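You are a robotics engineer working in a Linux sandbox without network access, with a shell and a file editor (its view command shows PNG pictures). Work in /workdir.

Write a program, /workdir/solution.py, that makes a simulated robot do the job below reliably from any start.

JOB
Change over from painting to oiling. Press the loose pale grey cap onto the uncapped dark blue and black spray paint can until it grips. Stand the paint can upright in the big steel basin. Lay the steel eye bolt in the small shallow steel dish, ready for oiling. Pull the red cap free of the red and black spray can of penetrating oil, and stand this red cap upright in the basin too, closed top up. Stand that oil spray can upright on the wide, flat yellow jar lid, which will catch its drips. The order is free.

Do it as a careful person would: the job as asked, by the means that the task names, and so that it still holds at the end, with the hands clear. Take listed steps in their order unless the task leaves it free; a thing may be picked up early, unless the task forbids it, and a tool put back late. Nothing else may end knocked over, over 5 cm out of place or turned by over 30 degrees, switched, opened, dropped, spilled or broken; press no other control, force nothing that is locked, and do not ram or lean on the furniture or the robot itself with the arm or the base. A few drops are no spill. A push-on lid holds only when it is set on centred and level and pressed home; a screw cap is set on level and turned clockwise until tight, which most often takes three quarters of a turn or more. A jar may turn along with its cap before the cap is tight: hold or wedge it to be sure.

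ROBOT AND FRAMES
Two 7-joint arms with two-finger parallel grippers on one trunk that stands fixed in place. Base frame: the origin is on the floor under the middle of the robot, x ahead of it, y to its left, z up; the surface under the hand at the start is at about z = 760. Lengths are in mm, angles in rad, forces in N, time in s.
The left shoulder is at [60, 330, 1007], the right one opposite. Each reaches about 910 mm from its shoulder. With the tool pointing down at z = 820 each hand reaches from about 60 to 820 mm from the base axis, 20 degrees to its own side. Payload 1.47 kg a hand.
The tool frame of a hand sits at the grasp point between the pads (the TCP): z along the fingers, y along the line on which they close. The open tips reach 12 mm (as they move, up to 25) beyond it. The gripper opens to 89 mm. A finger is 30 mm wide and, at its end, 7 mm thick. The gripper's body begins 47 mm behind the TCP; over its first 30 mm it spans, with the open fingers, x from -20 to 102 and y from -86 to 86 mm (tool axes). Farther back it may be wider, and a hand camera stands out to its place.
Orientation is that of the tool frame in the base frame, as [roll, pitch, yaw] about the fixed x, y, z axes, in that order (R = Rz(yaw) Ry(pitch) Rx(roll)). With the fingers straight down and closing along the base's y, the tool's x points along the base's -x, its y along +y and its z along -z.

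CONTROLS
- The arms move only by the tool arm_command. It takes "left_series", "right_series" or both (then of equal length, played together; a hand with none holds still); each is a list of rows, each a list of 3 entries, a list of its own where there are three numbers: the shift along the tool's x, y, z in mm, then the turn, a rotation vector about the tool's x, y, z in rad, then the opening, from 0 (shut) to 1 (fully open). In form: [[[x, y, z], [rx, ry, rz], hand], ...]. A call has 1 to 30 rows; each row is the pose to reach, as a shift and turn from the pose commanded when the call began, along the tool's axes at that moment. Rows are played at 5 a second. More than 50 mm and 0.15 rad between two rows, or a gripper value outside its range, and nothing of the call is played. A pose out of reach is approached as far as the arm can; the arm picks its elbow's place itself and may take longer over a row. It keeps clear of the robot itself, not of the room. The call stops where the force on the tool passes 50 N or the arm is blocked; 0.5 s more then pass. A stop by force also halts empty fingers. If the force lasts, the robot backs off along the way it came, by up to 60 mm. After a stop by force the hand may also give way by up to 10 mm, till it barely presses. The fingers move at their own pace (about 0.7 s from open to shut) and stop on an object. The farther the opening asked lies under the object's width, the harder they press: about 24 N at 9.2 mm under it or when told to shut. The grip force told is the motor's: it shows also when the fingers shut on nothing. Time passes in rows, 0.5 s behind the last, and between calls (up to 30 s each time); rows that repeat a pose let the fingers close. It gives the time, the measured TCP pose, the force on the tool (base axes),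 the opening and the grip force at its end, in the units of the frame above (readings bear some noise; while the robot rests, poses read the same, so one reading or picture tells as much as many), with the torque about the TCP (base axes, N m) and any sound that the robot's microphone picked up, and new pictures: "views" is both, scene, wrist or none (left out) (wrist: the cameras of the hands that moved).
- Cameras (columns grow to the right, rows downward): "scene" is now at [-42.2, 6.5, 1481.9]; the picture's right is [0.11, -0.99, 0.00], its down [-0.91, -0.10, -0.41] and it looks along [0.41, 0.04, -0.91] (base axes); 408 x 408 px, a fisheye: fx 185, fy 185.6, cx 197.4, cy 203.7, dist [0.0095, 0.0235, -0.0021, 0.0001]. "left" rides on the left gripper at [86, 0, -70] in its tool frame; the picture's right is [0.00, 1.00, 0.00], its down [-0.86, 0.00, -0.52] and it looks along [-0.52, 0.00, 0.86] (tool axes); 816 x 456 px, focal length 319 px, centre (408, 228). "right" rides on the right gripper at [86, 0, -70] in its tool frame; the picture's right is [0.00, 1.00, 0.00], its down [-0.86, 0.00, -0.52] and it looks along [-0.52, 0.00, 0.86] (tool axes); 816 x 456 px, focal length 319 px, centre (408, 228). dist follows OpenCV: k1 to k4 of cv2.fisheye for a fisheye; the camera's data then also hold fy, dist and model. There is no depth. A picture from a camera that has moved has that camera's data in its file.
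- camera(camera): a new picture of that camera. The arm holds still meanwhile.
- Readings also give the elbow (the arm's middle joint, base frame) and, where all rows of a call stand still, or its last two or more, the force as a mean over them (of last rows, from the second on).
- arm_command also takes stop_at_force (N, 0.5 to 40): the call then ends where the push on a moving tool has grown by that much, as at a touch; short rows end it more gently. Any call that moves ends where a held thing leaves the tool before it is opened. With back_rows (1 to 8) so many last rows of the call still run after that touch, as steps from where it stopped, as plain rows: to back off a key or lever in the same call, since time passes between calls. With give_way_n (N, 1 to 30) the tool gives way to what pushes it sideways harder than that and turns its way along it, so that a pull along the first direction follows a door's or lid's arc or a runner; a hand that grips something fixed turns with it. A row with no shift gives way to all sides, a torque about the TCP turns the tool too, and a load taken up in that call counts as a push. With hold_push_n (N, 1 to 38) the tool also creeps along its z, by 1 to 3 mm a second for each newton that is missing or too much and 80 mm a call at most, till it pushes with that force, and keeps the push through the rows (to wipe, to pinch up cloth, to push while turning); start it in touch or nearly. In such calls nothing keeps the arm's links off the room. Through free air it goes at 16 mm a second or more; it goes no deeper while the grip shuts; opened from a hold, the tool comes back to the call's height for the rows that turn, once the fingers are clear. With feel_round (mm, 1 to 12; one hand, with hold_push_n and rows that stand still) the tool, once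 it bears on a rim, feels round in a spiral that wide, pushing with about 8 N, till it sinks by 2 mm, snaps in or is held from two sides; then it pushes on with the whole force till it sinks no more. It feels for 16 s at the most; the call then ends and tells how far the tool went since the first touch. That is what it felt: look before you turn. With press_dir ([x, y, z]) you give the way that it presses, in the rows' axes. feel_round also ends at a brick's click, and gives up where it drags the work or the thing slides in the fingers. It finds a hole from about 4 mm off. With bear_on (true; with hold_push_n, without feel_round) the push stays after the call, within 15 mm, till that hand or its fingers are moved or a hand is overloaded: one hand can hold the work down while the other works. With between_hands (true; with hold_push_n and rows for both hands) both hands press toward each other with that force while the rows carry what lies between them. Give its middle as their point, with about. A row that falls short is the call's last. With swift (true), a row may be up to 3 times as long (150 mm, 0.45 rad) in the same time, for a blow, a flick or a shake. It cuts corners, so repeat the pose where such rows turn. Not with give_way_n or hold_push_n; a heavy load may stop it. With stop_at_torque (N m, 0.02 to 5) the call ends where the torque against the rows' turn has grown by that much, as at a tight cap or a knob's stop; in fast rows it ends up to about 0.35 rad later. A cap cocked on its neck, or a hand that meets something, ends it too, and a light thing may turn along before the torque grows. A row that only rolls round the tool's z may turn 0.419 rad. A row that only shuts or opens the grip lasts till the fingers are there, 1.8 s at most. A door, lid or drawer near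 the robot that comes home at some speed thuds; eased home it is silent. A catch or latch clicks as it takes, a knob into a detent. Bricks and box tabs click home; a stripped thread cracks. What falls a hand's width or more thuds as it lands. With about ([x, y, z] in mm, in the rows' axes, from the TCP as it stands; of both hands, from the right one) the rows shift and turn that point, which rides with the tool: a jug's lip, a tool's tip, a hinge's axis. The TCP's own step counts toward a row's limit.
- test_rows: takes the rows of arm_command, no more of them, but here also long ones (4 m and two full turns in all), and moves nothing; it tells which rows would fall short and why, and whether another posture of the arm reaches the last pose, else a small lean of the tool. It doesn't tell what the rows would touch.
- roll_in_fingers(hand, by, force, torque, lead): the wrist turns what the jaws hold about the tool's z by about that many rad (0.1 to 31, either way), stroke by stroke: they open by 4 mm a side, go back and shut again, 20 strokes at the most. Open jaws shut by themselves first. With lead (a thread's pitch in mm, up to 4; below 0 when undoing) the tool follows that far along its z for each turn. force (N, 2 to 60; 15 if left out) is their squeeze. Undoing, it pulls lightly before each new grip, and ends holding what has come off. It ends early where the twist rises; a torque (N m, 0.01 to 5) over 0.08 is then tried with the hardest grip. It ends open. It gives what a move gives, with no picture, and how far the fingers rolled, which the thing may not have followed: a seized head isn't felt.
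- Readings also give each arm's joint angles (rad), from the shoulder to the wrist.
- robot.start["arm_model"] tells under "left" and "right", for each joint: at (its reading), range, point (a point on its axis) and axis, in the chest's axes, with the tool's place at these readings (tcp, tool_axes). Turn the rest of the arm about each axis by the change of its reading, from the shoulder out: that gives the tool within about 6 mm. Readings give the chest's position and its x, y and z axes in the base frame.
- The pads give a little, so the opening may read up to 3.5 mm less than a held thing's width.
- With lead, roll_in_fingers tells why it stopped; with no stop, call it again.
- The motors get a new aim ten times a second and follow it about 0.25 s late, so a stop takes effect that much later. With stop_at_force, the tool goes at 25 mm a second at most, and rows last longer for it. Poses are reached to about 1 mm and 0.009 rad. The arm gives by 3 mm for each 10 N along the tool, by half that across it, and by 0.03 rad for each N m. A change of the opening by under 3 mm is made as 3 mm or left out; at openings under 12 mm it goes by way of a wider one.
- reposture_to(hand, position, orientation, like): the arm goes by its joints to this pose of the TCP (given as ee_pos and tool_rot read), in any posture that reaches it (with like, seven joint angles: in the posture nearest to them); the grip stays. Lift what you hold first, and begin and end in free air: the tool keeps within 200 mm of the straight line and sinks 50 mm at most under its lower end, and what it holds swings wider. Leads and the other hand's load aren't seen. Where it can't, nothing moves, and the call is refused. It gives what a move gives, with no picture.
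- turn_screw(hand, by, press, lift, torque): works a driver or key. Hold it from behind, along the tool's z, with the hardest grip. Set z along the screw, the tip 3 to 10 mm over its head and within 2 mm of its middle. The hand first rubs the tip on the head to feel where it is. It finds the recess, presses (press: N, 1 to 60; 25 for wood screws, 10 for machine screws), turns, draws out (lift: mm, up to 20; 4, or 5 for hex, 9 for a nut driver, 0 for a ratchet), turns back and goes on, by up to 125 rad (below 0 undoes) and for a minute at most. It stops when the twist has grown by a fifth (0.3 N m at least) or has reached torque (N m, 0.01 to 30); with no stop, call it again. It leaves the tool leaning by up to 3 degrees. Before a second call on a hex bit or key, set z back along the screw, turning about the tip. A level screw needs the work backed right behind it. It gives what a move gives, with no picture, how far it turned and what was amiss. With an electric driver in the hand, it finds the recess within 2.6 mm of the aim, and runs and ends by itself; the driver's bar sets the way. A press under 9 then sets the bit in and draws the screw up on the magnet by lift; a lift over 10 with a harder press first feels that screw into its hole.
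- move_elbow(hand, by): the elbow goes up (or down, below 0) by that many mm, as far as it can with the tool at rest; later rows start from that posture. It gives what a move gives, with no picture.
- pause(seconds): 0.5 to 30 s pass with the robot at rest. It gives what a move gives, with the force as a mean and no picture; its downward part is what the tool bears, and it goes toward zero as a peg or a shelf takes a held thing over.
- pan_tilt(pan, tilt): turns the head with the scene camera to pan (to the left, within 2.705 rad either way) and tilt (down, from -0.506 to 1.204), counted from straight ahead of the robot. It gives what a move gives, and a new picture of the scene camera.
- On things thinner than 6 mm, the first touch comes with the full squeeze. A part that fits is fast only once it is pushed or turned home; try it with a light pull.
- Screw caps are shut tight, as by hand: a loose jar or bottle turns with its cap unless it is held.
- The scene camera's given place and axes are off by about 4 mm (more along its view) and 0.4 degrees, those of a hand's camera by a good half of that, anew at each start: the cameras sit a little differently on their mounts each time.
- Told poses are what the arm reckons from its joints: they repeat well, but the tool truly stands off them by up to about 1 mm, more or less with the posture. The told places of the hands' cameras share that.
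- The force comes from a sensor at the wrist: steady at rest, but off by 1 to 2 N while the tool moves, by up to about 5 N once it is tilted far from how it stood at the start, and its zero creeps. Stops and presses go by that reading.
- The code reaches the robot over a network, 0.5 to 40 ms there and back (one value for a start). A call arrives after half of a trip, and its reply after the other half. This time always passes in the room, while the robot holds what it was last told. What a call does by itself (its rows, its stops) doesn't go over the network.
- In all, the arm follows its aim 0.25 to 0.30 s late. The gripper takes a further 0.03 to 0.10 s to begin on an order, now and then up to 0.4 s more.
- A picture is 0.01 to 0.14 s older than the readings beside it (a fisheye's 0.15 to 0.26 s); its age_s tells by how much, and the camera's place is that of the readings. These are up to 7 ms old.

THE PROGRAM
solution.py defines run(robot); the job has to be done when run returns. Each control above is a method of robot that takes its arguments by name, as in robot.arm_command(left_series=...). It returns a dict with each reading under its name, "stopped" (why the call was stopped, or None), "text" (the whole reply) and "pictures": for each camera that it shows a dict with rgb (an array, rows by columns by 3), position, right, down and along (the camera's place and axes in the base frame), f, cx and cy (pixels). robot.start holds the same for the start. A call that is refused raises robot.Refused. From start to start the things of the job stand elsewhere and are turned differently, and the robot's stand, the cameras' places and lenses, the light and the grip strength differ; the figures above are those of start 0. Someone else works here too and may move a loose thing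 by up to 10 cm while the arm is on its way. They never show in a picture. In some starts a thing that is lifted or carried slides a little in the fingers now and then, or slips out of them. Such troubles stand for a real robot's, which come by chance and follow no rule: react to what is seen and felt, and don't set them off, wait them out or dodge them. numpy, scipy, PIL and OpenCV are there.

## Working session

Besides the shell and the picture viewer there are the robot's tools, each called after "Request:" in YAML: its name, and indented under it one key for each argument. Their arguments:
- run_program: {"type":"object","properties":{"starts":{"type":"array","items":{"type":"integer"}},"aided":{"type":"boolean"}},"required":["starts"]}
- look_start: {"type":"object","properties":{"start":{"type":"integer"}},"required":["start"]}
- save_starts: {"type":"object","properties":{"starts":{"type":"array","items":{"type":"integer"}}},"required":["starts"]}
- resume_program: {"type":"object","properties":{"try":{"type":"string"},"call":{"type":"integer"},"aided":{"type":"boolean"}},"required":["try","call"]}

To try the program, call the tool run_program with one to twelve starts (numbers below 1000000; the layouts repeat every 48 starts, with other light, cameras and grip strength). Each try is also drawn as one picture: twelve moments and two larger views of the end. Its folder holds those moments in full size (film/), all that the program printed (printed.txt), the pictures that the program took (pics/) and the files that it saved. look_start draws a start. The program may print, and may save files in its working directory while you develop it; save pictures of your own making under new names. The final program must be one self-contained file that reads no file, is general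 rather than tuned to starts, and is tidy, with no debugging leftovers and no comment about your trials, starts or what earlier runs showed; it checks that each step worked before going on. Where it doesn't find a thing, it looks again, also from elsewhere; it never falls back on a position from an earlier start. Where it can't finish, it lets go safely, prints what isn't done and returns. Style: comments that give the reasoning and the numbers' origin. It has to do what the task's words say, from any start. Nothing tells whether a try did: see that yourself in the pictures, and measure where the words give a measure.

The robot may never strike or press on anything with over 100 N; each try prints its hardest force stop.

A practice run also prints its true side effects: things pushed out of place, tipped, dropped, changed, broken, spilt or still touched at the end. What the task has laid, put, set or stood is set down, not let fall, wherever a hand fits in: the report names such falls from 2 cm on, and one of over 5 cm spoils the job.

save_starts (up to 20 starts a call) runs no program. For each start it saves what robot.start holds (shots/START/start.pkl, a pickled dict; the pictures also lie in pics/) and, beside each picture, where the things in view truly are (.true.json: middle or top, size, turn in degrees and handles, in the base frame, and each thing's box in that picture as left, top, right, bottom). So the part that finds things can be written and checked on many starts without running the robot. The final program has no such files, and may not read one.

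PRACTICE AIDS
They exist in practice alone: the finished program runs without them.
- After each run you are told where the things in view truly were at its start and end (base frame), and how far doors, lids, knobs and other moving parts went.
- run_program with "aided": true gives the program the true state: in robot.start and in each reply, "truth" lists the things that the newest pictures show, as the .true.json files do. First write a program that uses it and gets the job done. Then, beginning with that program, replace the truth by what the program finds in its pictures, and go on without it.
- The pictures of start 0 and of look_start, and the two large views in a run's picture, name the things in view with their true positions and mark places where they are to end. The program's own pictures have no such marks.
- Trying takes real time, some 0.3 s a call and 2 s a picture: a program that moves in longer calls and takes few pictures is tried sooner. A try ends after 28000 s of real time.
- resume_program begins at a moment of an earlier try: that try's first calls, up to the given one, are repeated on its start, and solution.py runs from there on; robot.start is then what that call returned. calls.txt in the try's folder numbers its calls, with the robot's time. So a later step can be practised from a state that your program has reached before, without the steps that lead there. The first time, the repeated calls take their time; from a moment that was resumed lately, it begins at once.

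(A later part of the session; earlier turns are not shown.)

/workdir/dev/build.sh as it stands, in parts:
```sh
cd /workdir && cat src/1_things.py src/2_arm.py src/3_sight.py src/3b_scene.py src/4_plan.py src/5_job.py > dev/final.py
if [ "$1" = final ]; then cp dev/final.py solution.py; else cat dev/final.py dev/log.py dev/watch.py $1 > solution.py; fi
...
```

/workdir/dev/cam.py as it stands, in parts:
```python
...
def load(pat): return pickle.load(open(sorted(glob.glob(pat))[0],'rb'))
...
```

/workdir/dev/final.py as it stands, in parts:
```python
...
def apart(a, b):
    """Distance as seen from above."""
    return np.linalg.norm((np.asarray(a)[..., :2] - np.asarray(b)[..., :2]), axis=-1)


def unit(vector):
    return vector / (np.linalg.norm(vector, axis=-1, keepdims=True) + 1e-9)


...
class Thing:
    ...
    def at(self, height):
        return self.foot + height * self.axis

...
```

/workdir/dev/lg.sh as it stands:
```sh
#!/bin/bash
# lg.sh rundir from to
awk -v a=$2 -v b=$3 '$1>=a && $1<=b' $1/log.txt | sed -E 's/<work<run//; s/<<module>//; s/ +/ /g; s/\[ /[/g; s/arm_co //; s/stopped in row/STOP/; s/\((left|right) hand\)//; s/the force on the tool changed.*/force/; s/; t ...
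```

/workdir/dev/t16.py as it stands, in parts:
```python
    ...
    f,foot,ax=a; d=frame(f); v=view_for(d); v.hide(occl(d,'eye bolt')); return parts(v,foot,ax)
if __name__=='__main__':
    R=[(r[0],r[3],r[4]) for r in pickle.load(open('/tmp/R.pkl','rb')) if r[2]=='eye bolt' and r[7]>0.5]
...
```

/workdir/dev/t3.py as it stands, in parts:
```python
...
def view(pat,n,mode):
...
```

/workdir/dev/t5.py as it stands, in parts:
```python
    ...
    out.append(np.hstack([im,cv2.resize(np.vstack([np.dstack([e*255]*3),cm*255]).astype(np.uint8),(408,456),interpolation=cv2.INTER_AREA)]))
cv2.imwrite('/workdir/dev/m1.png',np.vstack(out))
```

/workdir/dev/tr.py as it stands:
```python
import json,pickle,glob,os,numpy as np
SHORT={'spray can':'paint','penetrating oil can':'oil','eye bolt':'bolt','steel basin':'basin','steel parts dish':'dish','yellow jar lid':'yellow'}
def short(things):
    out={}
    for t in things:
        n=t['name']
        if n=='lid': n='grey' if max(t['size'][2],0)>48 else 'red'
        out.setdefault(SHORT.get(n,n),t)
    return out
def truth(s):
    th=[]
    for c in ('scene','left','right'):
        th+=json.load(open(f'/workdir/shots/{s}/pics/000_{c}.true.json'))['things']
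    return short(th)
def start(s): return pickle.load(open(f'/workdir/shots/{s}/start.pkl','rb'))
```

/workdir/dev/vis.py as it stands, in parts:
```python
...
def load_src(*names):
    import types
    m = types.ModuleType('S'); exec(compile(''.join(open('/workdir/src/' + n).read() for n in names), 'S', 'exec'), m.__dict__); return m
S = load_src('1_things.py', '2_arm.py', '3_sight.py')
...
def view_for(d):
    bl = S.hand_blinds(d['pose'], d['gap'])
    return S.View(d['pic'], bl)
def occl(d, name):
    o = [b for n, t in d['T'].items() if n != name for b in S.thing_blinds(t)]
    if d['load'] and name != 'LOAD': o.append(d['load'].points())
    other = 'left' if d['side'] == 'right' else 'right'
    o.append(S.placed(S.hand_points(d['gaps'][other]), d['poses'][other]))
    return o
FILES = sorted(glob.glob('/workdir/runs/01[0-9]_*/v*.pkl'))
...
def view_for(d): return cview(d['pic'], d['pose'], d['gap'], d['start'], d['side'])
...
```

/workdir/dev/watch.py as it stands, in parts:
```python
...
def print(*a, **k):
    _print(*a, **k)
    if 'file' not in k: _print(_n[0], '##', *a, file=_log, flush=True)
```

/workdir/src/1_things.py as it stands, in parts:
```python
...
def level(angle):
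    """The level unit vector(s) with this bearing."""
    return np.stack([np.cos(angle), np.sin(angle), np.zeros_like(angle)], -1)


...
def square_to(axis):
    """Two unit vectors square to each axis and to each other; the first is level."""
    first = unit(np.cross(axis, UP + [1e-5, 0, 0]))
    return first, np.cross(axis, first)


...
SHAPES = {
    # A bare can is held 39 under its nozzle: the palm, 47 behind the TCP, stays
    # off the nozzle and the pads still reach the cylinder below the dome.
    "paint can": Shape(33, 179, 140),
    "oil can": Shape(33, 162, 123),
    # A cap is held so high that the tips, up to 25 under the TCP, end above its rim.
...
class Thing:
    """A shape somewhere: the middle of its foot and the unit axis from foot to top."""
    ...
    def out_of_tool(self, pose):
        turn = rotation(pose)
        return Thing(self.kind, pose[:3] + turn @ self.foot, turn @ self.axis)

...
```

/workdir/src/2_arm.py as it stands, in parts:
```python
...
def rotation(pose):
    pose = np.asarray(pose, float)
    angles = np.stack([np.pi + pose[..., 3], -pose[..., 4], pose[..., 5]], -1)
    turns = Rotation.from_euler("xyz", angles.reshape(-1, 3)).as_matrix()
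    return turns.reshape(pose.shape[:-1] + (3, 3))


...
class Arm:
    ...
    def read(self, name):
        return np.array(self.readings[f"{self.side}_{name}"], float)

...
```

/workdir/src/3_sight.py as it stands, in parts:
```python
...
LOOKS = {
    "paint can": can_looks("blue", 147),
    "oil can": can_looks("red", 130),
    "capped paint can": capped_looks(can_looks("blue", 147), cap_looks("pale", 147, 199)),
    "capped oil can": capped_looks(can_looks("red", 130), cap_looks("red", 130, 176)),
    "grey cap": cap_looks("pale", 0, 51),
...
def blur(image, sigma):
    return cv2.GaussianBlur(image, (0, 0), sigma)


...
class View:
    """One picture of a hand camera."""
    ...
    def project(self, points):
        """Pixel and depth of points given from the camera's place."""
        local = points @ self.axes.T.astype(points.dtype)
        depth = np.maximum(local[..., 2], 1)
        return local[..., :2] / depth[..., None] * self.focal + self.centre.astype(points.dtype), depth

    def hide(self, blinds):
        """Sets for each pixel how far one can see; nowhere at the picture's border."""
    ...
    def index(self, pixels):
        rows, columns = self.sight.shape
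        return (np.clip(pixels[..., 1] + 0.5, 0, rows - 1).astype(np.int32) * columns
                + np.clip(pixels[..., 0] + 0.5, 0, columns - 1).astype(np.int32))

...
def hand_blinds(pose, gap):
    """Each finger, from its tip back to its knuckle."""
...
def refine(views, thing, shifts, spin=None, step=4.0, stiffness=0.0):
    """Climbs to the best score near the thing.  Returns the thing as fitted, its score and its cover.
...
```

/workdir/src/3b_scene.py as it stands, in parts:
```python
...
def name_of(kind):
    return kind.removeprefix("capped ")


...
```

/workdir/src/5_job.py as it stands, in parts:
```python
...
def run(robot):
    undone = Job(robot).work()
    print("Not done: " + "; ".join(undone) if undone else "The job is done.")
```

```bash
cd /workdir && dev/lg.sh runs/015_start0 1 48 230; grep -n "stand the oil" -A9 runs/015_start0/log.txt | head -12 | cut -c1-230
```

```text
1 t0.0 l camera 0 look<_wlook<begin<attempt<work [345.6 185.3 1143.4] [-0. -0. -180.] F [0. 0. 0.] gap 88.7 0.1 - 
1 V001 cpu0.3 | ERR 
2 t0.0 r camera 0 look<_wlook<begin<attempt<work [371.8 -123.9 1146.4] [0. -0. 180.] F [0. 0. 0.] gap 88.7 0.0 - 
2 V002 cpu0.1 | ERR 
3 t2.2 l 5 move<park<begin<attempt [345.8 185.6 1140.5] [0. 30. -180.] F [0.3 -0.3 -0.8] gap 88.7 0.1 - 
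4 t5.2 l repost 0 reposture<park<begin<attempt<work [419.5 520.2 1140.4] [-0. 30. -0.] F [-0.2 -0.4 0.2] gap 88.7 0.1 - 
5 t6.9 r 5 move<park<begin<attempt [372. -123.5 1140.2] [-0. 30. 180.] F [0.1 -0.3 0. ] gap 88.7 0.1 - 
6 t9.9 r repost 0 reposture<park<begin<attempt<work [420.7 -520.1 1140.1] [0. 30. 360.] F [0.1 0.5 0.2] gap 88.7 0.0 - 
7 t12.1 l 8 move<travel<survey<begin [500.4 220.3 1140. ] [0. 35. 0.] F [-0.7 -0.2 0.3] gap 88.7 0.1 - 
8 t12.1 l camera 0 look<_wlook<survey<begin<attempt [500.4 220.3 1140. ] [0. 35. 0.] F [-0.7 -0.2 0.3] gap 88.7 0.1 - 
8 V003 cpu0.2 | ERR 
9 t13.1 l 1 move<park<travel<survey [500.1 220. 1140.3] [0. 30. 0.] F [-0.4 -0.3 0.8] gap 88.7 0.1 - 
10 t14.8 l repost 0 reposture<park<travel<survey<begin [419.7 520.3 1139.5] [0. 30. -0.] F [-0.3 -0.1 0.4] gap 88.7 0.0 - 
11 t17.0 r 8 move<travel<survey<begin [500.5 -219.6 1139.8] [-0. 35. -0.] F [-0.3 0.5 0.2] gap 88.7 0.0 - 
12 t17.0 r camera 0 look<_wlook<survey<begin<attempt [500.5 -219.6 1139.8] [-0. 35. -0.] F [-0.3 0.5 0.2] gap 88.7 0.0 - 
12 V004 cpu0.2 | ERR 
12 FIND basin 750 4 ('basin', array([520., -279., 760.]), array([0., 0., 1.])) 0.72
12 FIND dish 750 4 ('dish', array([428., 523., 760.]), array([0., 0., 1.])) 0.51
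12 FIND yellow lid 750 4 ('yellow lid', array([630.5, 301.5, 760. ]), array([0., 0., 1.])) 0.70
12 FIND oil can 750 4 ('capped oil can', array([691.5, 127.5, 760. ]), array([0., 0., 1.])) 0.53
12 FIND paint can 750 4 ('paint can', array([689.5, 6. , 760. ]), array([0., 0., 1.])) 0.48
12 FIND grey cap 750 4 ('grey cap', array([452.5, -49. , 760. ]), array([0., 0., 1.])) 0.73
12 FIND eye bolt 750 4 ('eye bolt', array([525.5, 19.5, 764. ]), array([0.2, 1. , 0. ])) 0.57
12 ## Next: pull the red cap off the oil can
13 t27.8 r 1 move<park<uncap_oil_can<attempt [499.5 -219.7 1140.5] [-0. 30. -0.] F [-0.2 0.4 0.2] gap 88.7 0.1 - 
14 t29.4 r repost 0 reposture<park<uncap_oil_can<attempt<work [419.5 -520.1 1139.8] [-0. 30. 0.] F [0. 0.5 0.1] gap 88.7 0.1 - 
15 t31.5 l repost 0 reposture<uncap_oil_can<attempt [680.6 248.2 1140.2] [1. 78. -86.] F [0.9 -1.7 -0.7] gap 88.7 0.1 - 
16 t31.5 l camera 0 look<_wlook<look<uncap_oil_can<attempt [680.6 248.2 1140.2] [1. 78. -86.] F [0.9 -1.7 -0.7] gap 88.7 0.1 - 
16 V005 cpu0.3 basin=0.71/1.0 oil c=0.47/1.0 paint=0.48/0.8 grey =0.34/0.4 eye b=0.54/0.9 | ERR basin:3 oil can:1 paint can:2 eye bolt:2 
17 t34.0 l 7 move<uncap_oil_can<attempt<work [680.3 247.3 870.5] [1. 78. -86.] F [0.7 -1.9 -0.3] gap 88.7 0.0 - 
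18 t34.0 l camera 0 look<_wlook<look<uncap_oil_can<attempt [680.3 247.3 870.5] [1. 78. -86.] F [0.7 -1.9 -0.3] gap 88.7 0.0 - 
18 V006 cpu0.2 basin=0.50/0.8 oil c=0.35/1.0 grey =0.51/1.0 eye b=0.47/1.0 | ERR basin:6 oil can:1 eye bolt:3 
19 t35.2 l 2 move<uncap_oil_can<attempt<work [685.1 193.3 859.2] [1. 78. -86.] F [0.8 -1.2 -0.5] gap 88.7 0.1 - 
20 t35.2 l camera 0 look<_wlook<look<uncap_oil_can<attempt [685.1 193.3 859.2] [1. 78. -86.] F [0.8 -1.2 -0.5] gap 88.7 0.1 - 
20 V007 cpu0.4 basin=0.51/0.7 oil c=0.30/1.0 grey =0.53/1.0 eye b=0.39/1.0 | ERR basin:7 oil can:2 grey cap:3 eye bolt:1 
21 t37.6 l 3 move<uncap_oil_can<attempt<work [690.7 128.6 845.9] [1. 78. -86.] F [0.7 -1.9 -0.4] gap 88.7 0.1 - 
22 t39.4 l 1 set_opening<uncap_oil_can<attempt<work [690.7 128.5 846.1] [1. 78. -86.] F [-0.2 -0.7 0.3] gap 65.5 23.5 - 
23 t43.6 r 18 move<pull_cap<uncap_oil_can<attempt [679. 81.9 999.9] [0. 30. 75.] F [-0.5 0.9 -0.2] gap 88.7 0.0 - 
24 t43.6 r camera 0 look<_wlook<look<pull_cap<uncap_oil_can [679. 81.9 999.9] [0. 30. 75.] F [-0.5 0.9 -0.2] gap 88.7 0.0 - 
24 V008 cpu0.2 oil c=0.54/1.0 paint=0.42/1.0 eye b=0.63/0.4 | ERR oil can:1 paint can:2 eye bolt:1 
25 t44.9 r 2 move<pull_cap<uncap_oil_can<attempt [685. 98.5 964.9] [0. 30. 75.] F [-0.5 0.8 0. ] gap 88.7 0.1 - 
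26 t47.6 r 11 feel<pull_cap<uncap_oil_can<attempt [691.5 124. 918.2] [0. 30. 75.] F [-0.4 0.8 -0.1] gap 88.7 0.1 - 
27 t48.6 r 1 set_opening<pull_cap<uncap_oil_can<attempt [691.5 124.1 919.5] [0. 30. 75.] F [-0.9 0.9 0.1] gap 65.5 24.0 - 
28 t53.2 r 20 pull_cap<uncap_oil_can<attempt<work [691.4 124.1 959.3] [0. 30. 75.] F [-0.4 1. -0.4] gap 65.5 24.1 - ['heard: pop'] 
29 t54.2 r 2 move<pull_cap<uncap_oil_can<attempt [691.3 123.7 983.6] [0. 30. 75.] F [-0.4 1. -0.8] gap 65.5 24.0 red cap 
30 t55.4 l 1 set_opening<uncap_oil_can<attempt<work [690.8 128.2 846.2] [0. 78. -85.] F [0.7 -2. -0.5] gap 88.7 0.2 - 
31 t58.2 l 11 move<uncap_oil_can<attempt<work [680.7 248.7 1139.4] [-0. 78. -85.] F [0.5 -1.8 -0.5] gap 88.7 0.0 - 
32 t60.4 l repost 0 reposture<uncap_oil_can<attempt [419.8 520.4 1139.7] [-0. 30. 0.] F [-0.3 -0.1 0.5] gap 88.7 0.1 - 
32 ## no way to carry the red cap
32 ## no way to carry the red cap
33 t66.0 r 22 feel<empty_hands<attempt<work [691.2 124.2 939.7] [-0. 30. 75.] F [-0.4 0.8 -0.3] gap 65.5 23.8 red cap 
34 t69.3 r 22 feel<empty_hands<attempt<work [691.4 124.5 920.9] [-0. 30. 75.] F [-0.4 0.8 0.9] gap 65.5 23.6 red cap STOP 13 : force
35 t70.7 r 1 set_opening<release<empty_hands<attempt [691.4 124.5 920.7] [-0. 30. 75.] F [-0.2 1. -0.1] gap 88.7 0.1 - 
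36 t72.0 r 3 move<release<empty_hands<attempt [678.4 77.8 1003. ] [-0. 30. 75.] F [-0.2 0.9 0.1] gap 88.7 0.0 - 
37 t73.6 r 5 move<park<travel<survey [645.6 56.1 1139.6] [-0. 30. 75.] F [-0.1 0.8 -0.6] gap 88.7 0.2 - 
38 t76.1 r repost 0 reposture<park<travel<survey<attempt [419.6 -520.5 1140.4] [0. 30. 0.] F [0.1 0.7 0.1] gap 88.7 0.0 - 
39 t78.3 l 8 move<travel<survey<attempt [500.6 220.6 1140.9] [0. 35. 1.] F [-0.4 0.2 0.8] gap 88.7 0.1 - 
40 t78.3 l camera 0 look<_wlook<survey<attempt<work [500.6 220.6 1140.9] [0. 35. 1.] F [-0.4 0.2 0.8] gap 88.7 0.1 - 
40 FIND oil can 130.0 1 ('capped oil can', array([690.7, 127. , 760. ]), array([0., 0., 1.])) 0.55
40 V009 cpu0.3 basin=0.75/0.7 dish=0.52/0.6 yello=0.70/1.0 oil c=0.06/1.0 paint=0.50/1.0 grey =0.53/0.4 eye b=0.54/1.0 | ERR basin:1 dish:2 yellow lid:2 oil can:2 paint can:1 grey cap:2 eye bolt:2 
41 t79.4 l 1 move<park<travel<survey [500.9 220.3 1140.3] [-0. 30. 0.] F [-0.4 -0.2 0.9] gap 88.7 0.1 - 
42 t81.8 l repost 0 reposture<park<travel<survey<attempt [420.6 519.3 1140.3] [0. 30. 0.] F [-0.7 -0.3 0.6] gap 88.7 0.1 - 
43 t84.0 r 8 move<travel<survey<attempt [500.5 -220.2 1139.9] [0. 35. 0.] F [0. 0.2 0.1] gap 88.7 0.2 - 
44 t84.0 r camera 0 look<_wlook<survey<attempt<work [500.5 -220.2 1139.9] [0. 35. 0.] F [0. 0.2 0.1] gap 88.7 0.2 - 
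44 V010 cpu0.3 basin=0.81/1.0 yello=0.70/1.0 oil c=0.57/0.8 paint=0.48/1.0 grey =0.71/0.7 eye b=0.60/1.0 | ERR basin:1 yellow lid:2 oil can:2 paint can:1 grey cap:1 eye bolt:2 
44 ## Next: pull the red cap off the oil can
45 t85.2 r 1 move<park<uncap_oil_can<attempt [499.8 -219.7 1140.5] [0. 30. 0.] F [0. 0.6 0.1] gap 88.7 0.1 - 
46 t86.9 r repost 0 reposture<park<uncap_oil_can<attempt<work [419.3 -519.7 1139.9] [-0. 30. 0.] F [0.1 0.7 0. ] gap 88.7 0.0 - 
47 t89.0 l repost 0 reposture<uncap_oil_can<attempt [682.2 246.5 1139.9] [-2. 78. -83.] F [0.9 -1.5 -0.1] gap 88.7 0.1 - 
48 t89.0 l camera 0 look<_wlook<look<uncap_oil_can<attempt [682.2 246.5 1139.9] [-2. 78. -83.] F [0.9 -1.5 -0.1] gap 88.7 0.1 - 
48 V011 cpu0.2 basin=0.70/1.0 oil c=0.49/1.0 paint=0.49/0.8 grey =0.25/0.4 eye b=0.55/0.9 | ERR basin:3 oil can:1 paint can:2 eye bolt:2 
154:112 ## Next: stand the oil can on the yellow lid
155-113 t206.8 r arm_co 8 move<park<travel<approach [ 508.7 -279.3 1140.2] [-0. 30.  0.] F [0.1 0.7 0. ] gap 88.7 0.1 -  
156-114 t208.9 r repost 0 reposture<park<travel<approach<take [ 419.7 -519.7 1140.6] [ 0. 30. -0.] F [-0.1  0.9  0. ] gap 88.7 0.0 -  
157-115 t212.7 l arm_co 12 move<travel<approach<take [ 659.   132.2 1002.6] [ -0.  20. -15.] F [-0.3 -0.1  0.4] gap 88.7 0.1 -  
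158-116 t214.3 l arm_co 1 move<approach<take<transfer [658.7 131.5 973.1] [ -0.  20. -15.] F [-0.3 -0.1  0.5] gap 88.7 0.2 -  
159-117 t214.3 l camera 0 look<_wlook<look<approach<take [658.7 131.5 973.1] [ -0.  20. -15.] F [-0.3 -0.1  0.5] gap 88.7 0.2 -  
160-117 V026 cpu0.3 yello=0.67/0.8 oil c=0.41/1.0 paint=0.43/1.0 grey =0.57/0.3 eye b=0.05/0.4 | ERR yellow lid:1 oil can:3 paint can:2 
161-118 t215.5 l arm_co 1 move<approach<take<transfer [668.5 131.2 940.5] [ -0.  20. -15.] F [-0.5 -0.1  0.2] gap 88.7 0.1 -  
162-119 t215.5 l camera 0 look<_wlook<look<approach<take [668.5 131.2 940.5] [ -0.  20. -15.] F [-0.5 -0.1  0.2] gap 88.7 0.1 -  
163-119 V027 cpu0.3 yello=0.63/0.7 oil c=0.41/1.0 paint=0.38/1.0 eye b=0.04/0.3 | ERR yellow lid:1 oil can:2 paint can:2 
--
179:130 ## Next: stand the oil can on the yellow lid
```

```bash
cd /workdir && grep " V0" runs/015_start0/log.txt | sed -n '17,29p;52,90p' | cut -c1-250
```

```text
81 V017 cpu0.2 basin=0.67/1.0 oil c=0.48/1.0 paint=0.48/0.8 grey =0.23/0.4 eye b=0.54/0.9 | ERR basin:2 oil can:2 paint can:2 eye bolt:1 
83 V018 cpu0.1 basin=0.49/0.8 oil c=0.40/1.0 grey =0.51/1.0 eye b=0.46/1.0 | ERR basin:7 oil can:0 eye bolt:2 
85 V019 cpu0.2 basin=0.52/0.7 oil c=0.41/1.0 grey =0.55/1.0 eye b=0.47/1.0 | ERR basin:7 oil can:0 grey cap:2 eye bolt:2 
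89 V020 cpu0.1 oil c=0.59/1.0 paint=0.41/0.7 eye b=0.50/1.0 | ERR oil can:2 paint can:2 eye bolt:2 
99 V021 cpu0.1 HAND=0.59/0.8 paint=0.39/0.3 | ERR LOAD [-2.   0.6  0.5] tilt 0.6 
101 V022 cpu0.1 HAND=0.47/0.8 paint=0.47/0.4 eye b=0.56/1.0 | ERR paint can:1 eye bolt:1 LOAD [-4.4  2.6  2.4] tilt 0.8 
103 V023 cpu0.1 HAND=0.56/0.8 basin=0.45/0.4 grey =0.41/0.2 | ERR basin:2 LOAD [-3.   1.6  1.5] tilt 1.2 
109 V024 cpu0.1 HAND=0.60/0.8 basin=0.21/0.3 | ERR LOAD [-3.2  1.8  0.4] tilt 0.5 
112 V025 cpu0.1 basin=0.36/0.6 red c=0.42/1.0 grey =0.55/0.4 | ERR basin:4 grey cap:2 red cap:7 
117 V026 cpu0.3 yello=0.67/0.8 oil c=0.41/1.0 paint=0.43/1.0 grey =0.57/0.3 eye b=0.05/0.4 | ERR yellow lid:1 oil can:3 paint can:2 
119 V027 cpu0.3 yello=0.63/0.7 oil c=0.41/1.0 paint=0.38/1.0 eye b=0.04/0.3 | ERR yellow lid:1 oil can:2 paint can:2 
123 V028 cpu0.4 yello=0.59/0.3 oil c=0.15/1.0 paint=0.42/0.5 eye b=0.04/0.3 | ERR paint can:2 | LOST oil can
126 V029 cpu0.2 basin=0.71/0.6 dish=0.52/0.6 yello=0.72/1.0 oil c=0.54/1.0 paint=0.53/1.0 red c=0.63/0.7 grey =0.47/0.4 eye b=0.52/1.0 | ERR basin:2 dish:2 yellow lid:2 oil can:2 paint can:1 grey cap:2 eye bolt:3 red cap:5 
203 V052 cpu0.1 basin=0.46/0.2 red c=0.46/0.3 grey =0.76/1.0 eye b=0.43/0.6 | ERR grey cap:1 eye bolt:2 red cap:4 
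205 V053 cpu0.1 grey =0.68/1.0 eye b=0.45/0.6 | ERR grey cap:2 eye bolt:3 
208 V054 cpu0.2 grey =0.47/0.8 eye b=0.26/0.5 | ERR grey cap:2 eye bolt:4 
211 V055 cpu0.1 HAND=0.44/0.9 eye b=0.52/0.7 | ERR eye bolt:2 LOAD [-3.7  0.7  2.8] tilt 0.6 
214 V056 cpu0.2 HAND=0.44/0.8 yello=0.69/0.6 oil c=0.51/0.9 paint=0.47/1.0 eye b=0.43/0.4 | ERR yellow lid:3 oil can:1 paint can:2 eye bolt:3 LOAD [-2.1  0.6  0.9] tilt 0.6 
216 V057 cpu0.3 HAND=0.49/0.8 yello=0.64/0.7 oil c=0.48/1.0 paint=0.33/0.3 | ERR yellow lid:3 oil can:1 paint can:4 LOAD [-3.   0.5  0.6] tilt 0.8 
223 V058 cpu0.1 yello=0.64/0.7 oil c=0.49/1.0 paint=0.62/1.0 red c=0.61/0.3 eye b=0.50/1.0 | ERR yellow lid:3 oil can:1 paint can:1 eye bolt:2 
226 V059 cpu0.1 yello=0.62/0.7 oil c=0.48/1.0 paint=0.63/1.0 red c=0.51/0.2 eye b=0.47/1.0 | ERR yellow lid:3 oil can:2 paint can:1 eye bolt:2 
228 V060 cpu0.1 yello=0.64/0.6 oil c=0.48/1.0 paint=0.52/1.0 eye b=0.45/1.0 | ERR yellow lid:3 oil can:1 paint can:1 eye bolt:2 
232 V061 cpu0.1 oil c=0.40/1.0 paint=0.38/0.9 | ERR oil can:1 paint can:2 
235 V062 cpu0.1 HAND=0.40/0.9 yello=0.65/0.5 oil c=0.44/1.0 | ERR yellow lid:2 oil can:2 LOAD [-4.2  1.2  3.1] tilt 0.1 
237 V063 cpu0.1 HAND=0.49/0.9 basin=0.72/0.6 yello=0.66/0.4 red c=0.53/1.0 eye b=0.49/1.0 | ERR basin:2 yellow lid:2 eye bolt:2 red cap:1 LOAD [-2.9  1.2  1.4] tilt 0.1 
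239 V064 cpu0.2 HAND=0.48/0.9 basin=0.68/0.7 red c=0.70/1.0 eye b=0.58/1.0 | ERR basin:3 eye bolt:2 red cap:3 LOAD [-1.7  1.   0.3] tilt 0.4 
244 V065 cpu0.1 HAND=0.43/0.9 basin=0.39/0.6 red c=0.61/1.0 eye b=0.56/0.7 | ERR basin:4 eye bolt:2 red cap:3 LOAD [-4.2  1.1  0.7] tilt 1.1 
247 V066 cpu0.3 basin=0.55/0.7 paint=0.34/1.0 red c=0.60/1.0 eye b=0.55/1.0 | ERR basin:3 eye bolt:3 red cap:3 paint can:2 
251 V067 cpu0.2 basin=0.48/0.7 oil c=0.48/0.5 paint=0.36/0.3 red c=0.60/0.7 eye b=0.52/1.0 | ERR basin:2 oil can:1 eye bolt:1 red cap:2 
253 V068 cpu0.1 eye b=0.50/1.0 | ERR eye bolt:2 
255 V069 cpu0.1 eye b=0.50/1.0 | ERR eye bolt:2 
263 V070 cpu0.1  | ERR LOAD [-1.9  0.2 -0.3] tilt 90.0 
265 V071 cpu0.1 yello=0.44/0.3 | ERR yellow lid:2 LOAD [-2.  -0.1 -1.1] tilt 90.0 
267 V072 cpu0.1 dish=0.50/0.8 yello=0.47/0.4 | ERR dish:1 yellow lid:3 LOAD [-1.6 -0.2 -0.7] tilt 89.8 
269 V073 cpu0.1 dish=0.44/0.8 | ERR dish:1 LOAD [-2.9 -0.2 -0.9] tilt 89.9 
275 V074 cpu0.1 dish=0.40/0.6 | ERR dish:2 LOAD [-1.9 -0.3 -1. ] tilt 89.8 
278 V075 cpu0.1 dish=0.44/0.8 eye b=0.40/1.0 | ERR dish:5 eye bolt:3 
280 V076 cpu0.2 basin=0.30/0.5 dish=0.51/1.0 yello=0.72/1.0 oil c=0.53/1.0 paint=0.35/0.3 red c=0.62/0.7 eye b=0.43/1.0 | ERR basin:9 dish:1 yellow lid:2 oil can:2 red cap:2 paint can:2 eye bolt:2 
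284 V077 cpu0.1 basin=0.79/0.8 yello=0.71/1.0 oil c=0.43/1.0 paint=0.40/1.0 red c=0.62/1.0 | ERR basin:1 yellow lid:2 oil can:2 red cap:2 paint can:2 
```

View /workdir/runs/015_start0/v028.png

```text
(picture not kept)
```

```bash
cd /workdir/dev && cat > v2.py <<'E'
import sys, glob, pickle, time, types, numpy as np, cv2
np.set_printoptions(precision=2, suppress=True, linewidth=170)
S = types.ModuleType('S'); exec(compile(''.join(open('/workdir/src/' + n).read() for n in ('1_things.py', '2_arm.py', '3_sight.py', '3b_scene.py', '4_plan.py', '5_job.py')), 'S', 'exec'), S.__dict__)
def frame(f):
    d = pickle.load(open(f, 'rb')); P = dict(d['cam']); P['rgb'] = cv2.imread(f[:-4] + '.png')[..., ::-1].copy()
    side = d['side']; d['pic'] = P; d['pose'] = d['poses'][side]; d['gap'] = d['gaps'][side]
    d['T'] = {n: S.Thing(*t) for n, t in d['things'].items()}
    l = d['loads'][side]; d['load'] = l and S.Thing(*l).out_of_tool(d['pose'])
    v = S.View(P, S.hand_blinds(d['pose'], d['gap'])); v.place = v.place + d['mount'] @ v.axes; v.hide([]); d['view'] = v
    return d
def true_thing(d, kind):
    n = S.name_of(kind); t = d['truth'][n]; c = np.array(t['centre'], float)
    if n == 'eye bolt': ax = S.level(t['yaw'] * S.DEG); return S.Thing(n, c - 26.5 * ax, ax)
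    return S.Thing(kind, c - S.UP * S.SHAPES[n].length / 2)
def draw(view, im, th, col=(0, 255, 0), n=60):
    parts = [('eye', th.foot, S.UP), ('shank', th.foot, th.axis)] if th.kind == 'eye bolt' else [(th.kind, th.foot, th.axis)]
    for k, foot, ax in parts:
        L = S.LOOKS[k]; a, b = S.square_to(ax)
        for r, h, sl in L.rings:
            t = np.linspace(0, 6.283, n)[:, None]; p, z = view.project(foot + h * ax + r * (np.cos(t) * a + np.sin(t) * b) - view.place)
            for q in p[z > 5]: cv2.circle(im, tuple(int(v) for v in q.round()), 0, col, 1)
        if k == 'shank':
            p, z = view.project(foot + np.array([[18], [69]]) * ax - view.place); cv2.line(im, tuple(map(int, p[0])), tuple(map(int, p[1])), col)
def show(f):
    d = frame(f); im = d['pic']['rgb'][..., ::-1].copy()
    for t in d['T'].values(): draw(d['view'], im, t)
    if d['load']: draw(d['view'], im, d['load'], (255, 0, 255))
    cv2.putText(im, f[-20:], (3, 14), 0, 0.5, (0, 255, 255)); return im
if __name__ == '__main__':
    ims = [show(f'{sys.argv[1]}/v{int(k):03d}.pkl') for k in sys.argv[2:]]; ims += [ims[0] * 0] * (len(ims) % 2 if len(ims) > 1 else 0)
    cv2.imwrite('/workdir/dev/m1.png', np.vstack([np.hstack(ims[i:i + 2]) for i in range(0, len(ims), 2)]))
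E
cat > t17.py <<'E'
from v2 import *
ims=[]
for k,kind in ((28,'oil can'),(27,'oil can'),(54,'grey cap'),(55,'grey cap'),(21,'red cap'),(62,'capped paint can')):
    d=frame(f'/workdir/runs/015_start0/v{k:03d}.pkl'); im=d['pic']['rgb'][...,::-1].copy(); draw(d['view'],im,true_thing(d,kind),n=90)
    ims.append(cv2.resize(im[176:456,268:548],None,fx=1.7,fy=1.7,interpolation=cv2.INTER_CUBIC))
cv2.imwrite('m1.png',np.vstack([np.hstack(ims[:3]),np.hstack(ims[3:])]))
E
python t17.py
```

```text
(no output)
```

View /workdir/dev/m1.png

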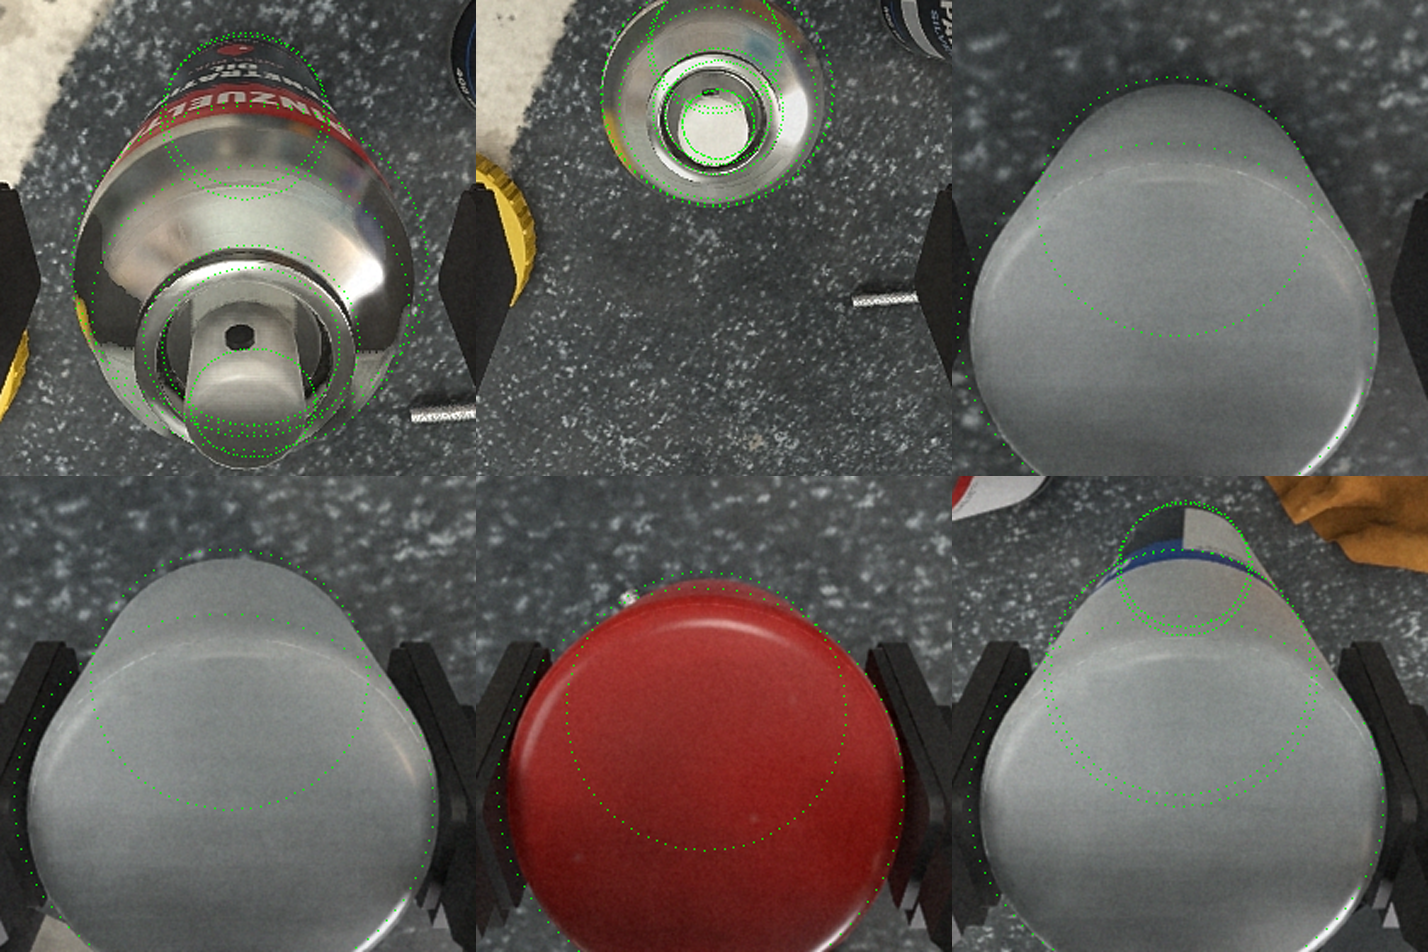

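```bash
cd /workdir/dev && cat > t18.py <<'E'
from vis import *
from multiprocessing import Pool
cv2.setNumThreads(1)
def job(f):
    d=pickle.load(open(f,'rb')); l=d['loads'][d['side']]
    if not l or l[0]=='eye bolt': return []
    d=frame(f); v=view_for(d); L=d['load']; n=L.kind.replace('capped ','')
    if n not in d['truth']: return []
    L.foot=np.array(d['truth'][n]['centre'])-L.axis*S.SHAPES[n].length/2
    turn=S.rotation(d['pose']); g=S.Thing(L.kind,L.foot+np.random.uniform(-2,2,3),L.axis)
    s=S.refine([v],g,turn.T,turn[:,1],2.0,1.0); grip=L.shape.grip
    return [(f,L.kind,(s.thing.at(grip)-L.at(grip))@turn,np.degrees(np.cross(L.axis,s.thing.axis)@turn[:,1]),s.score,s.cover,np.degrees(d['pose'][4]))]
if __name__=='__main__':
    R=sum(Pool(2).map(job,FILES),[]); pickle.dump(R,open('/tmp/H.pkl','wb'))
    for k in sorted({r[1] for r in R}):
        r=[x for x in R if x[1]==k]; e=np.array([x[2] for x in r]); a=np.array([x[3] for x in r])
        print(f'{k:17s} n={len(r)} mean',e.mean(0),'sd',e.std(0),'max',abs(e).max(0),'pitch',a.mean().round(1),abs(a).max().round(1),'score',np.percentile([x[4] for x in r],[0,10,50]))
E
python t18.py; cat t9.py
```

```text
capped oil can    n=18 mean [-1.34 -0.2   1.5 ] sd [1.93 0.98 1.84] max [6.9  1.92 4.55] pitch -0.4 1.5 score [0.33 0.37 0.41]
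capped paint can  n=52 mean [-1.12 -1.33  1.13] sd [2.26 1.94 1.75] max [6.43 4.98 6.62] pitch -0.1 1.3 score [0.3  0.38 0.45]
grey cap          n=22 mean [-1.41 -0.77  1.11] sd [1.87 1.15 0.71] max [5.35 2.42 3.23] pitch 0.1 1.1 score [0.46 0.49 0.53]
oil can           n=38 mean [-1.62 -0.34  1.94] sd [1.97 0.98 3.7 ] max [6.32 2.47 8.52] pitch 0.1 0.7 score [0.21 0.21 0.24]
red cap           n=61 mean [-1.56 -0.77  1.34] sd [2.61 1.81 1.53] max [6.95 3.79 3.96] pitch -0.2 3.1 score [0.34 0.49 0.57]
from vis import *
from tr import start
import itertools
P=start(0)['pictures']['left']; s0=start(0)
from scipy.spatial.transform import Rotation as Rot
Rt=Rot.from_euler('xyz',s0['left_tool_rot']).as_matrix()
A=np.array([P['right'],P['down'],P['along']])@Rt; c=(np.array(P['position'])-s0['left_ee_pos'])@Rt; print(A,c)
c2=c+np.array([2.8,-0.1,0.3])@A
def bp(u,v,ax,val):
    r=np.array([(u-408)/319,(v-228)/319,1])@A; return c2+r*(val-c2[ax])/r[ax]
SEG=np.array([[bp(246,284.5,0,14),bp(263,284.5,0,14)],[bp(270,291,1,-44.4),bp(284,338,1,-44.4)],[bp(283,348,1,-44.4),bp(246,441,1,-44.4)],[bp(244,286,0,14),bp(221,322,0,14)],[bp(217,325,0,14),bp(169,396,0,14)]])
def fit(field,SEG):
    seg=np.vstack([SEG,SEG*[1,-1,1]]); t=np.linspace(0,1,12)[:,None,None]
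    pts=((seg[:,0]*(1-t)+seg[:,1]*t-c)@A.T).reshape(-1,3); ends=(seg-c)@A.T; run=np.diff(ends[...,:2]/ends[...,2:],axis=1)[:,0]; run/=np.linalg.norm(run,axis=1,keepdims=True); run=np.tile(run,(12,1))
    want=np.stack([run[:,1]**2-run[:,0]**2,-2*run[:,0]*run[:,1]],1); best=np.zeros(3)
    for step,n,sig in((1.0,9,1.5),(0.25,4,0.5)):
        f=cv2.GaussianBlur(field,(0,0),sig); g=best+step*(np.indices([2*n+1]*3).reshape(3,-1).T-n)
        l=pts-g[:,None]; px=np.round(l[...,:2]/l[...,2:]*319+[408,228]).astype(int)
        sc=(f[px[...,1].clip(0,455),px[...,0]]*want).sum(-1).mean(-1); best=g[sc.argmax()]
    return best,sc.max()
X=[]
for s in range(48):
    st=start(s)
    for side in('left','right'): X.append(np.r_[fit(S.edge_field(st['pictures'][side]['rgb']),SEG)])
X=np.array(X); print('mean',X.mean(0),'sd',X.std(0),'min',X.min(0),'max',X.max(0))
SEG2=SEG-X.mean(0)[:3]@A; SEG2[...,1]*=-1; print(SEG2.round(1).tolist())
C=pickle.load(open('C.pkl','rb')); D=[]
for (run,side),x in C.items():
    s=int(run.split('start')[1]); b=X[2*s+(side=='right'),:3]-X.mean(0)[:3]
    # the shift that the truth-based fit has at 150 mm in front of the camera
    p=np.array([0,40,150.]); eq=p-Rot.from_rotvec(x[3:]).as_matrix()@(p-x[:3]); D.append(np.r_[eq,eq-b])
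D=np.array(D); print('truth-based sd',D[:,:3].std(0),'after finger calibration: mean',D[:,3:].mean(0),'sd',D[:,3:].std(0),'max',abs(D[:,3:]).max(0))
```

```bash
cd /workdir/dev && cat > t19.py <<'E'
from vis import *
from multiprocessing import Pool
cv2.setNumThreads(1)
RS=np.arange(3,37,0.5); DH=np.arange(-62,5,0.5)
def job(f):
    d=frame(f); v=view_for(d); out=[]
    items=[(n,t,False) for n,t in d['T'].items()]+([(d['load'].kind.replace('capped ',''),d['load'],True)] if d['load'] else [])
    for n,th,held in items:
        if th.shape.radius!=33 or n not in d['truth']: continue
        th=S.Thing(th.kind,np.array(d['truth'][n]['centre'])-th.axis*S.SHAPES[n].length/2,th.axis)
        top=th.at(th.shape.length); dist=np.linalg.norm(top-v.place)
        if dist>260 or v.place[2]<top[2]+20: continue
        v.hide(occl(d,'LOAD' if held else n) if not held else [])
        s=S.refine([v],th,S.FLAT,None,1.0)
        if s.cover<0.7 or S.apart(s.thing.foot,th.foot)>3.5: continue
        th=s.thing; to=v.place-th.foot; a=S.unit(to-(to@th.axis)*th.axis); b=np.cross(th.axis,a)
        ang=np.arange(0,360,5)*S.DEG; rad=np.cos(ang)[:,None]*a+np.sin(ang)[:,None]*b; tan=np.cross(th.axis,rad)
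        P=th.foot-v.place+(th.shape.length+DH)[:,None,None,None]*th.axis+RS[None,:,None,None]*rad
        px,z=v.project(P); run=S.unit(v.project(P+tan)[0]-px); idx=v.index(px); e=S.blur(v.edges[0],1.0).reshape(-1,2)[idx]; ok=z<v.sight.ravel()[idx]
        ag=(e[...,0]*(run[...,1]**2-run[...,0]**2)-2*e[...,1]*run[...,0]*run[...,1])*ok
        near=np.cos(ang)>0
        out.append((th.kind,dist,ag[...,near].sum(-1)/(ok[...,near].sum(-1)+3),ag[...,~near].sum(-1)/(ok[...,~near].sum(-1)+3)))
    return out
if __name__=='__main__':
    R=sum(Pool(2).map(job,FILES),[]); ims=[]
    for k in ('grey cap','red cap','capped paint can','capped oil can','oil can','paint can'):
        r=[x for x in R if x[0]==k]; row=[]
        for j in(2,3):
            M=np.mean([x[j] for x in r],0); 
            from scipy.ndimage import maximum_filter
            pk=np.argwhere((M==maximum_filter(M,5))&(M>0.2)); print(k,len(r),'near' if j==2 else 'far ',[(float(RS[b]),float(S.SHAPES[k].length+DH[a]),round(float(M[a,b]),2)) for a,b in sorted(pk.tolist(),key=lambda p:-M[p[0],p[1]])[:9]])
            im=cv2.applyColorMap(np.clip(M[::-1]*400,0,255).astype(np.uint8),cv2.COLORMAP_INFERNO); im=cv2.resize(im,None,fx=3,fy=3,interpolation=cv2.INTER_NEAREST)
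            for rr,h,_ in S.LOOKS[k].rings: cv2.circle(im,(int((rr-3)*6+1),int((4.5-(h-S.SHAPES[k].length))*6+1)),3,(0,255,0))
            cv2.putText(im,k,(2,395),0,0.4,(255,255,255)); row.append(im)
        ims.append(np.vstack(row))
    cv2.imwrite('m1.png',np.hstack(ims))
E
python t19.py
```

```text
grey cap 52 near [(31.5, 48.0, 0.48), (32.5, 41.0, 0.37), (28.5, 51.0, 0.33), (33.0, 0.5, 0.32), (33.5, 4.5, 0.31), (29.0, 42.0, 0.31), (33.0, 14.5, 0.29), (33.0, 22.5, 0.29), (33.0, 17.5, 0.29)]
grey cap 52 far  [(32.0, 46.5, 0.46), (28.0, 51.5, 0.26)]
red cap 86 near [(31.5, 42.0, 0.44), (33.0, 0.0, 0.37), (32.5, 20.0, 0.35), (32.5, 17.5, 0.35), (33.0, 13.5, 0.35), (33.0, 12.0, 0.35), (32.5, 22.5, 0.35), (28.5, 44.0, 0.31), (29.0, 41.5, 0.3)]
red cap 86 far  [(31.5, 41.5, 0.38)]
capped paint can 106 near [(32.0, 194.0, 0.45), (28.5, 197.5, 0.32), (33.0, 146.5, 0.31), (29.5, 185.5, 0.3), (33.5, 137.5, 0.27), (33.0, 165.0, 0.27), (33.0, 160.5, 0.27), (33.0, 163.5, 0.27), (33.0, 169.0, 0.26)]
capped paint can 106 far  [(32.0, 194.5, 0.43), (28.0, 198.5, 0.24)]
capped oil can 83 near [(31.5, 172.0, 0.43), (33.0, 129.5, 0.35), (28.0, 173.5, 0.33), (33.0, 125.5, 0.3), (30.5, 180.5, 0.29), (33.0, 137.0, 0.26), (33.0, 141.5, 0.26), (32.5, 145.0, 0.26), (32.5, 143.5, 0.26)]
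capped oil can 83 far  [(31.0, 173.0, 0.4), (28.0, 174.5, 0.33), (34.5, 160.0, 0.26)]
oil can 103 near [(25.5, 130.0, 0.47), (25.0, 133.5, 0.46), (8.0, 157.5, 0.43), (16.0, 146.5, 0.43), (24.5, 143.0, 0.43), (13.0, 147.5, 0.43), (8.0, 149.0, 0.43), (24.5, 139.5, 0.43), (13.0, 145.0, 0.42)]
oil can 103 far  [(25.0, 139.5, 0.44), (8.0, 157.5, 0.38), (13.5, 145.0, 0.37), (13.0, 147.0, 0.36), (12.5, 150.0, 0.35), (12.0, 153.0, 0.35), (11.5, 145.5, 0.35), (16.0, 148.0, 0.28), (15.5, 149.5, 0.28)]
paint can 51 near [(8.0, 174.5, 0.5), (13.0, 164.0, 0.47), (25.5, 155.5, 0.45), (8.0, 165.0, 0.43), (31.5, 143.0, 0.43), (16.0, 163.0, 0.42), (16.0, 160.0, 0.4), (13.0, 159.5, 0.36), (27.5, 135.0, 0.36)]
paint can 51 far  [(8.0, 174.5, 0.44), (25.0, 156.0, 0.43), (16.0, 164.5, 0.41), (12.5, 169.0, 0.36), (13.0, 165.0, 0.34), (31.0, 146.0, 0.25), (14.0, 157.5, 0.24), (18.0, 152.0, 0.21)]
```

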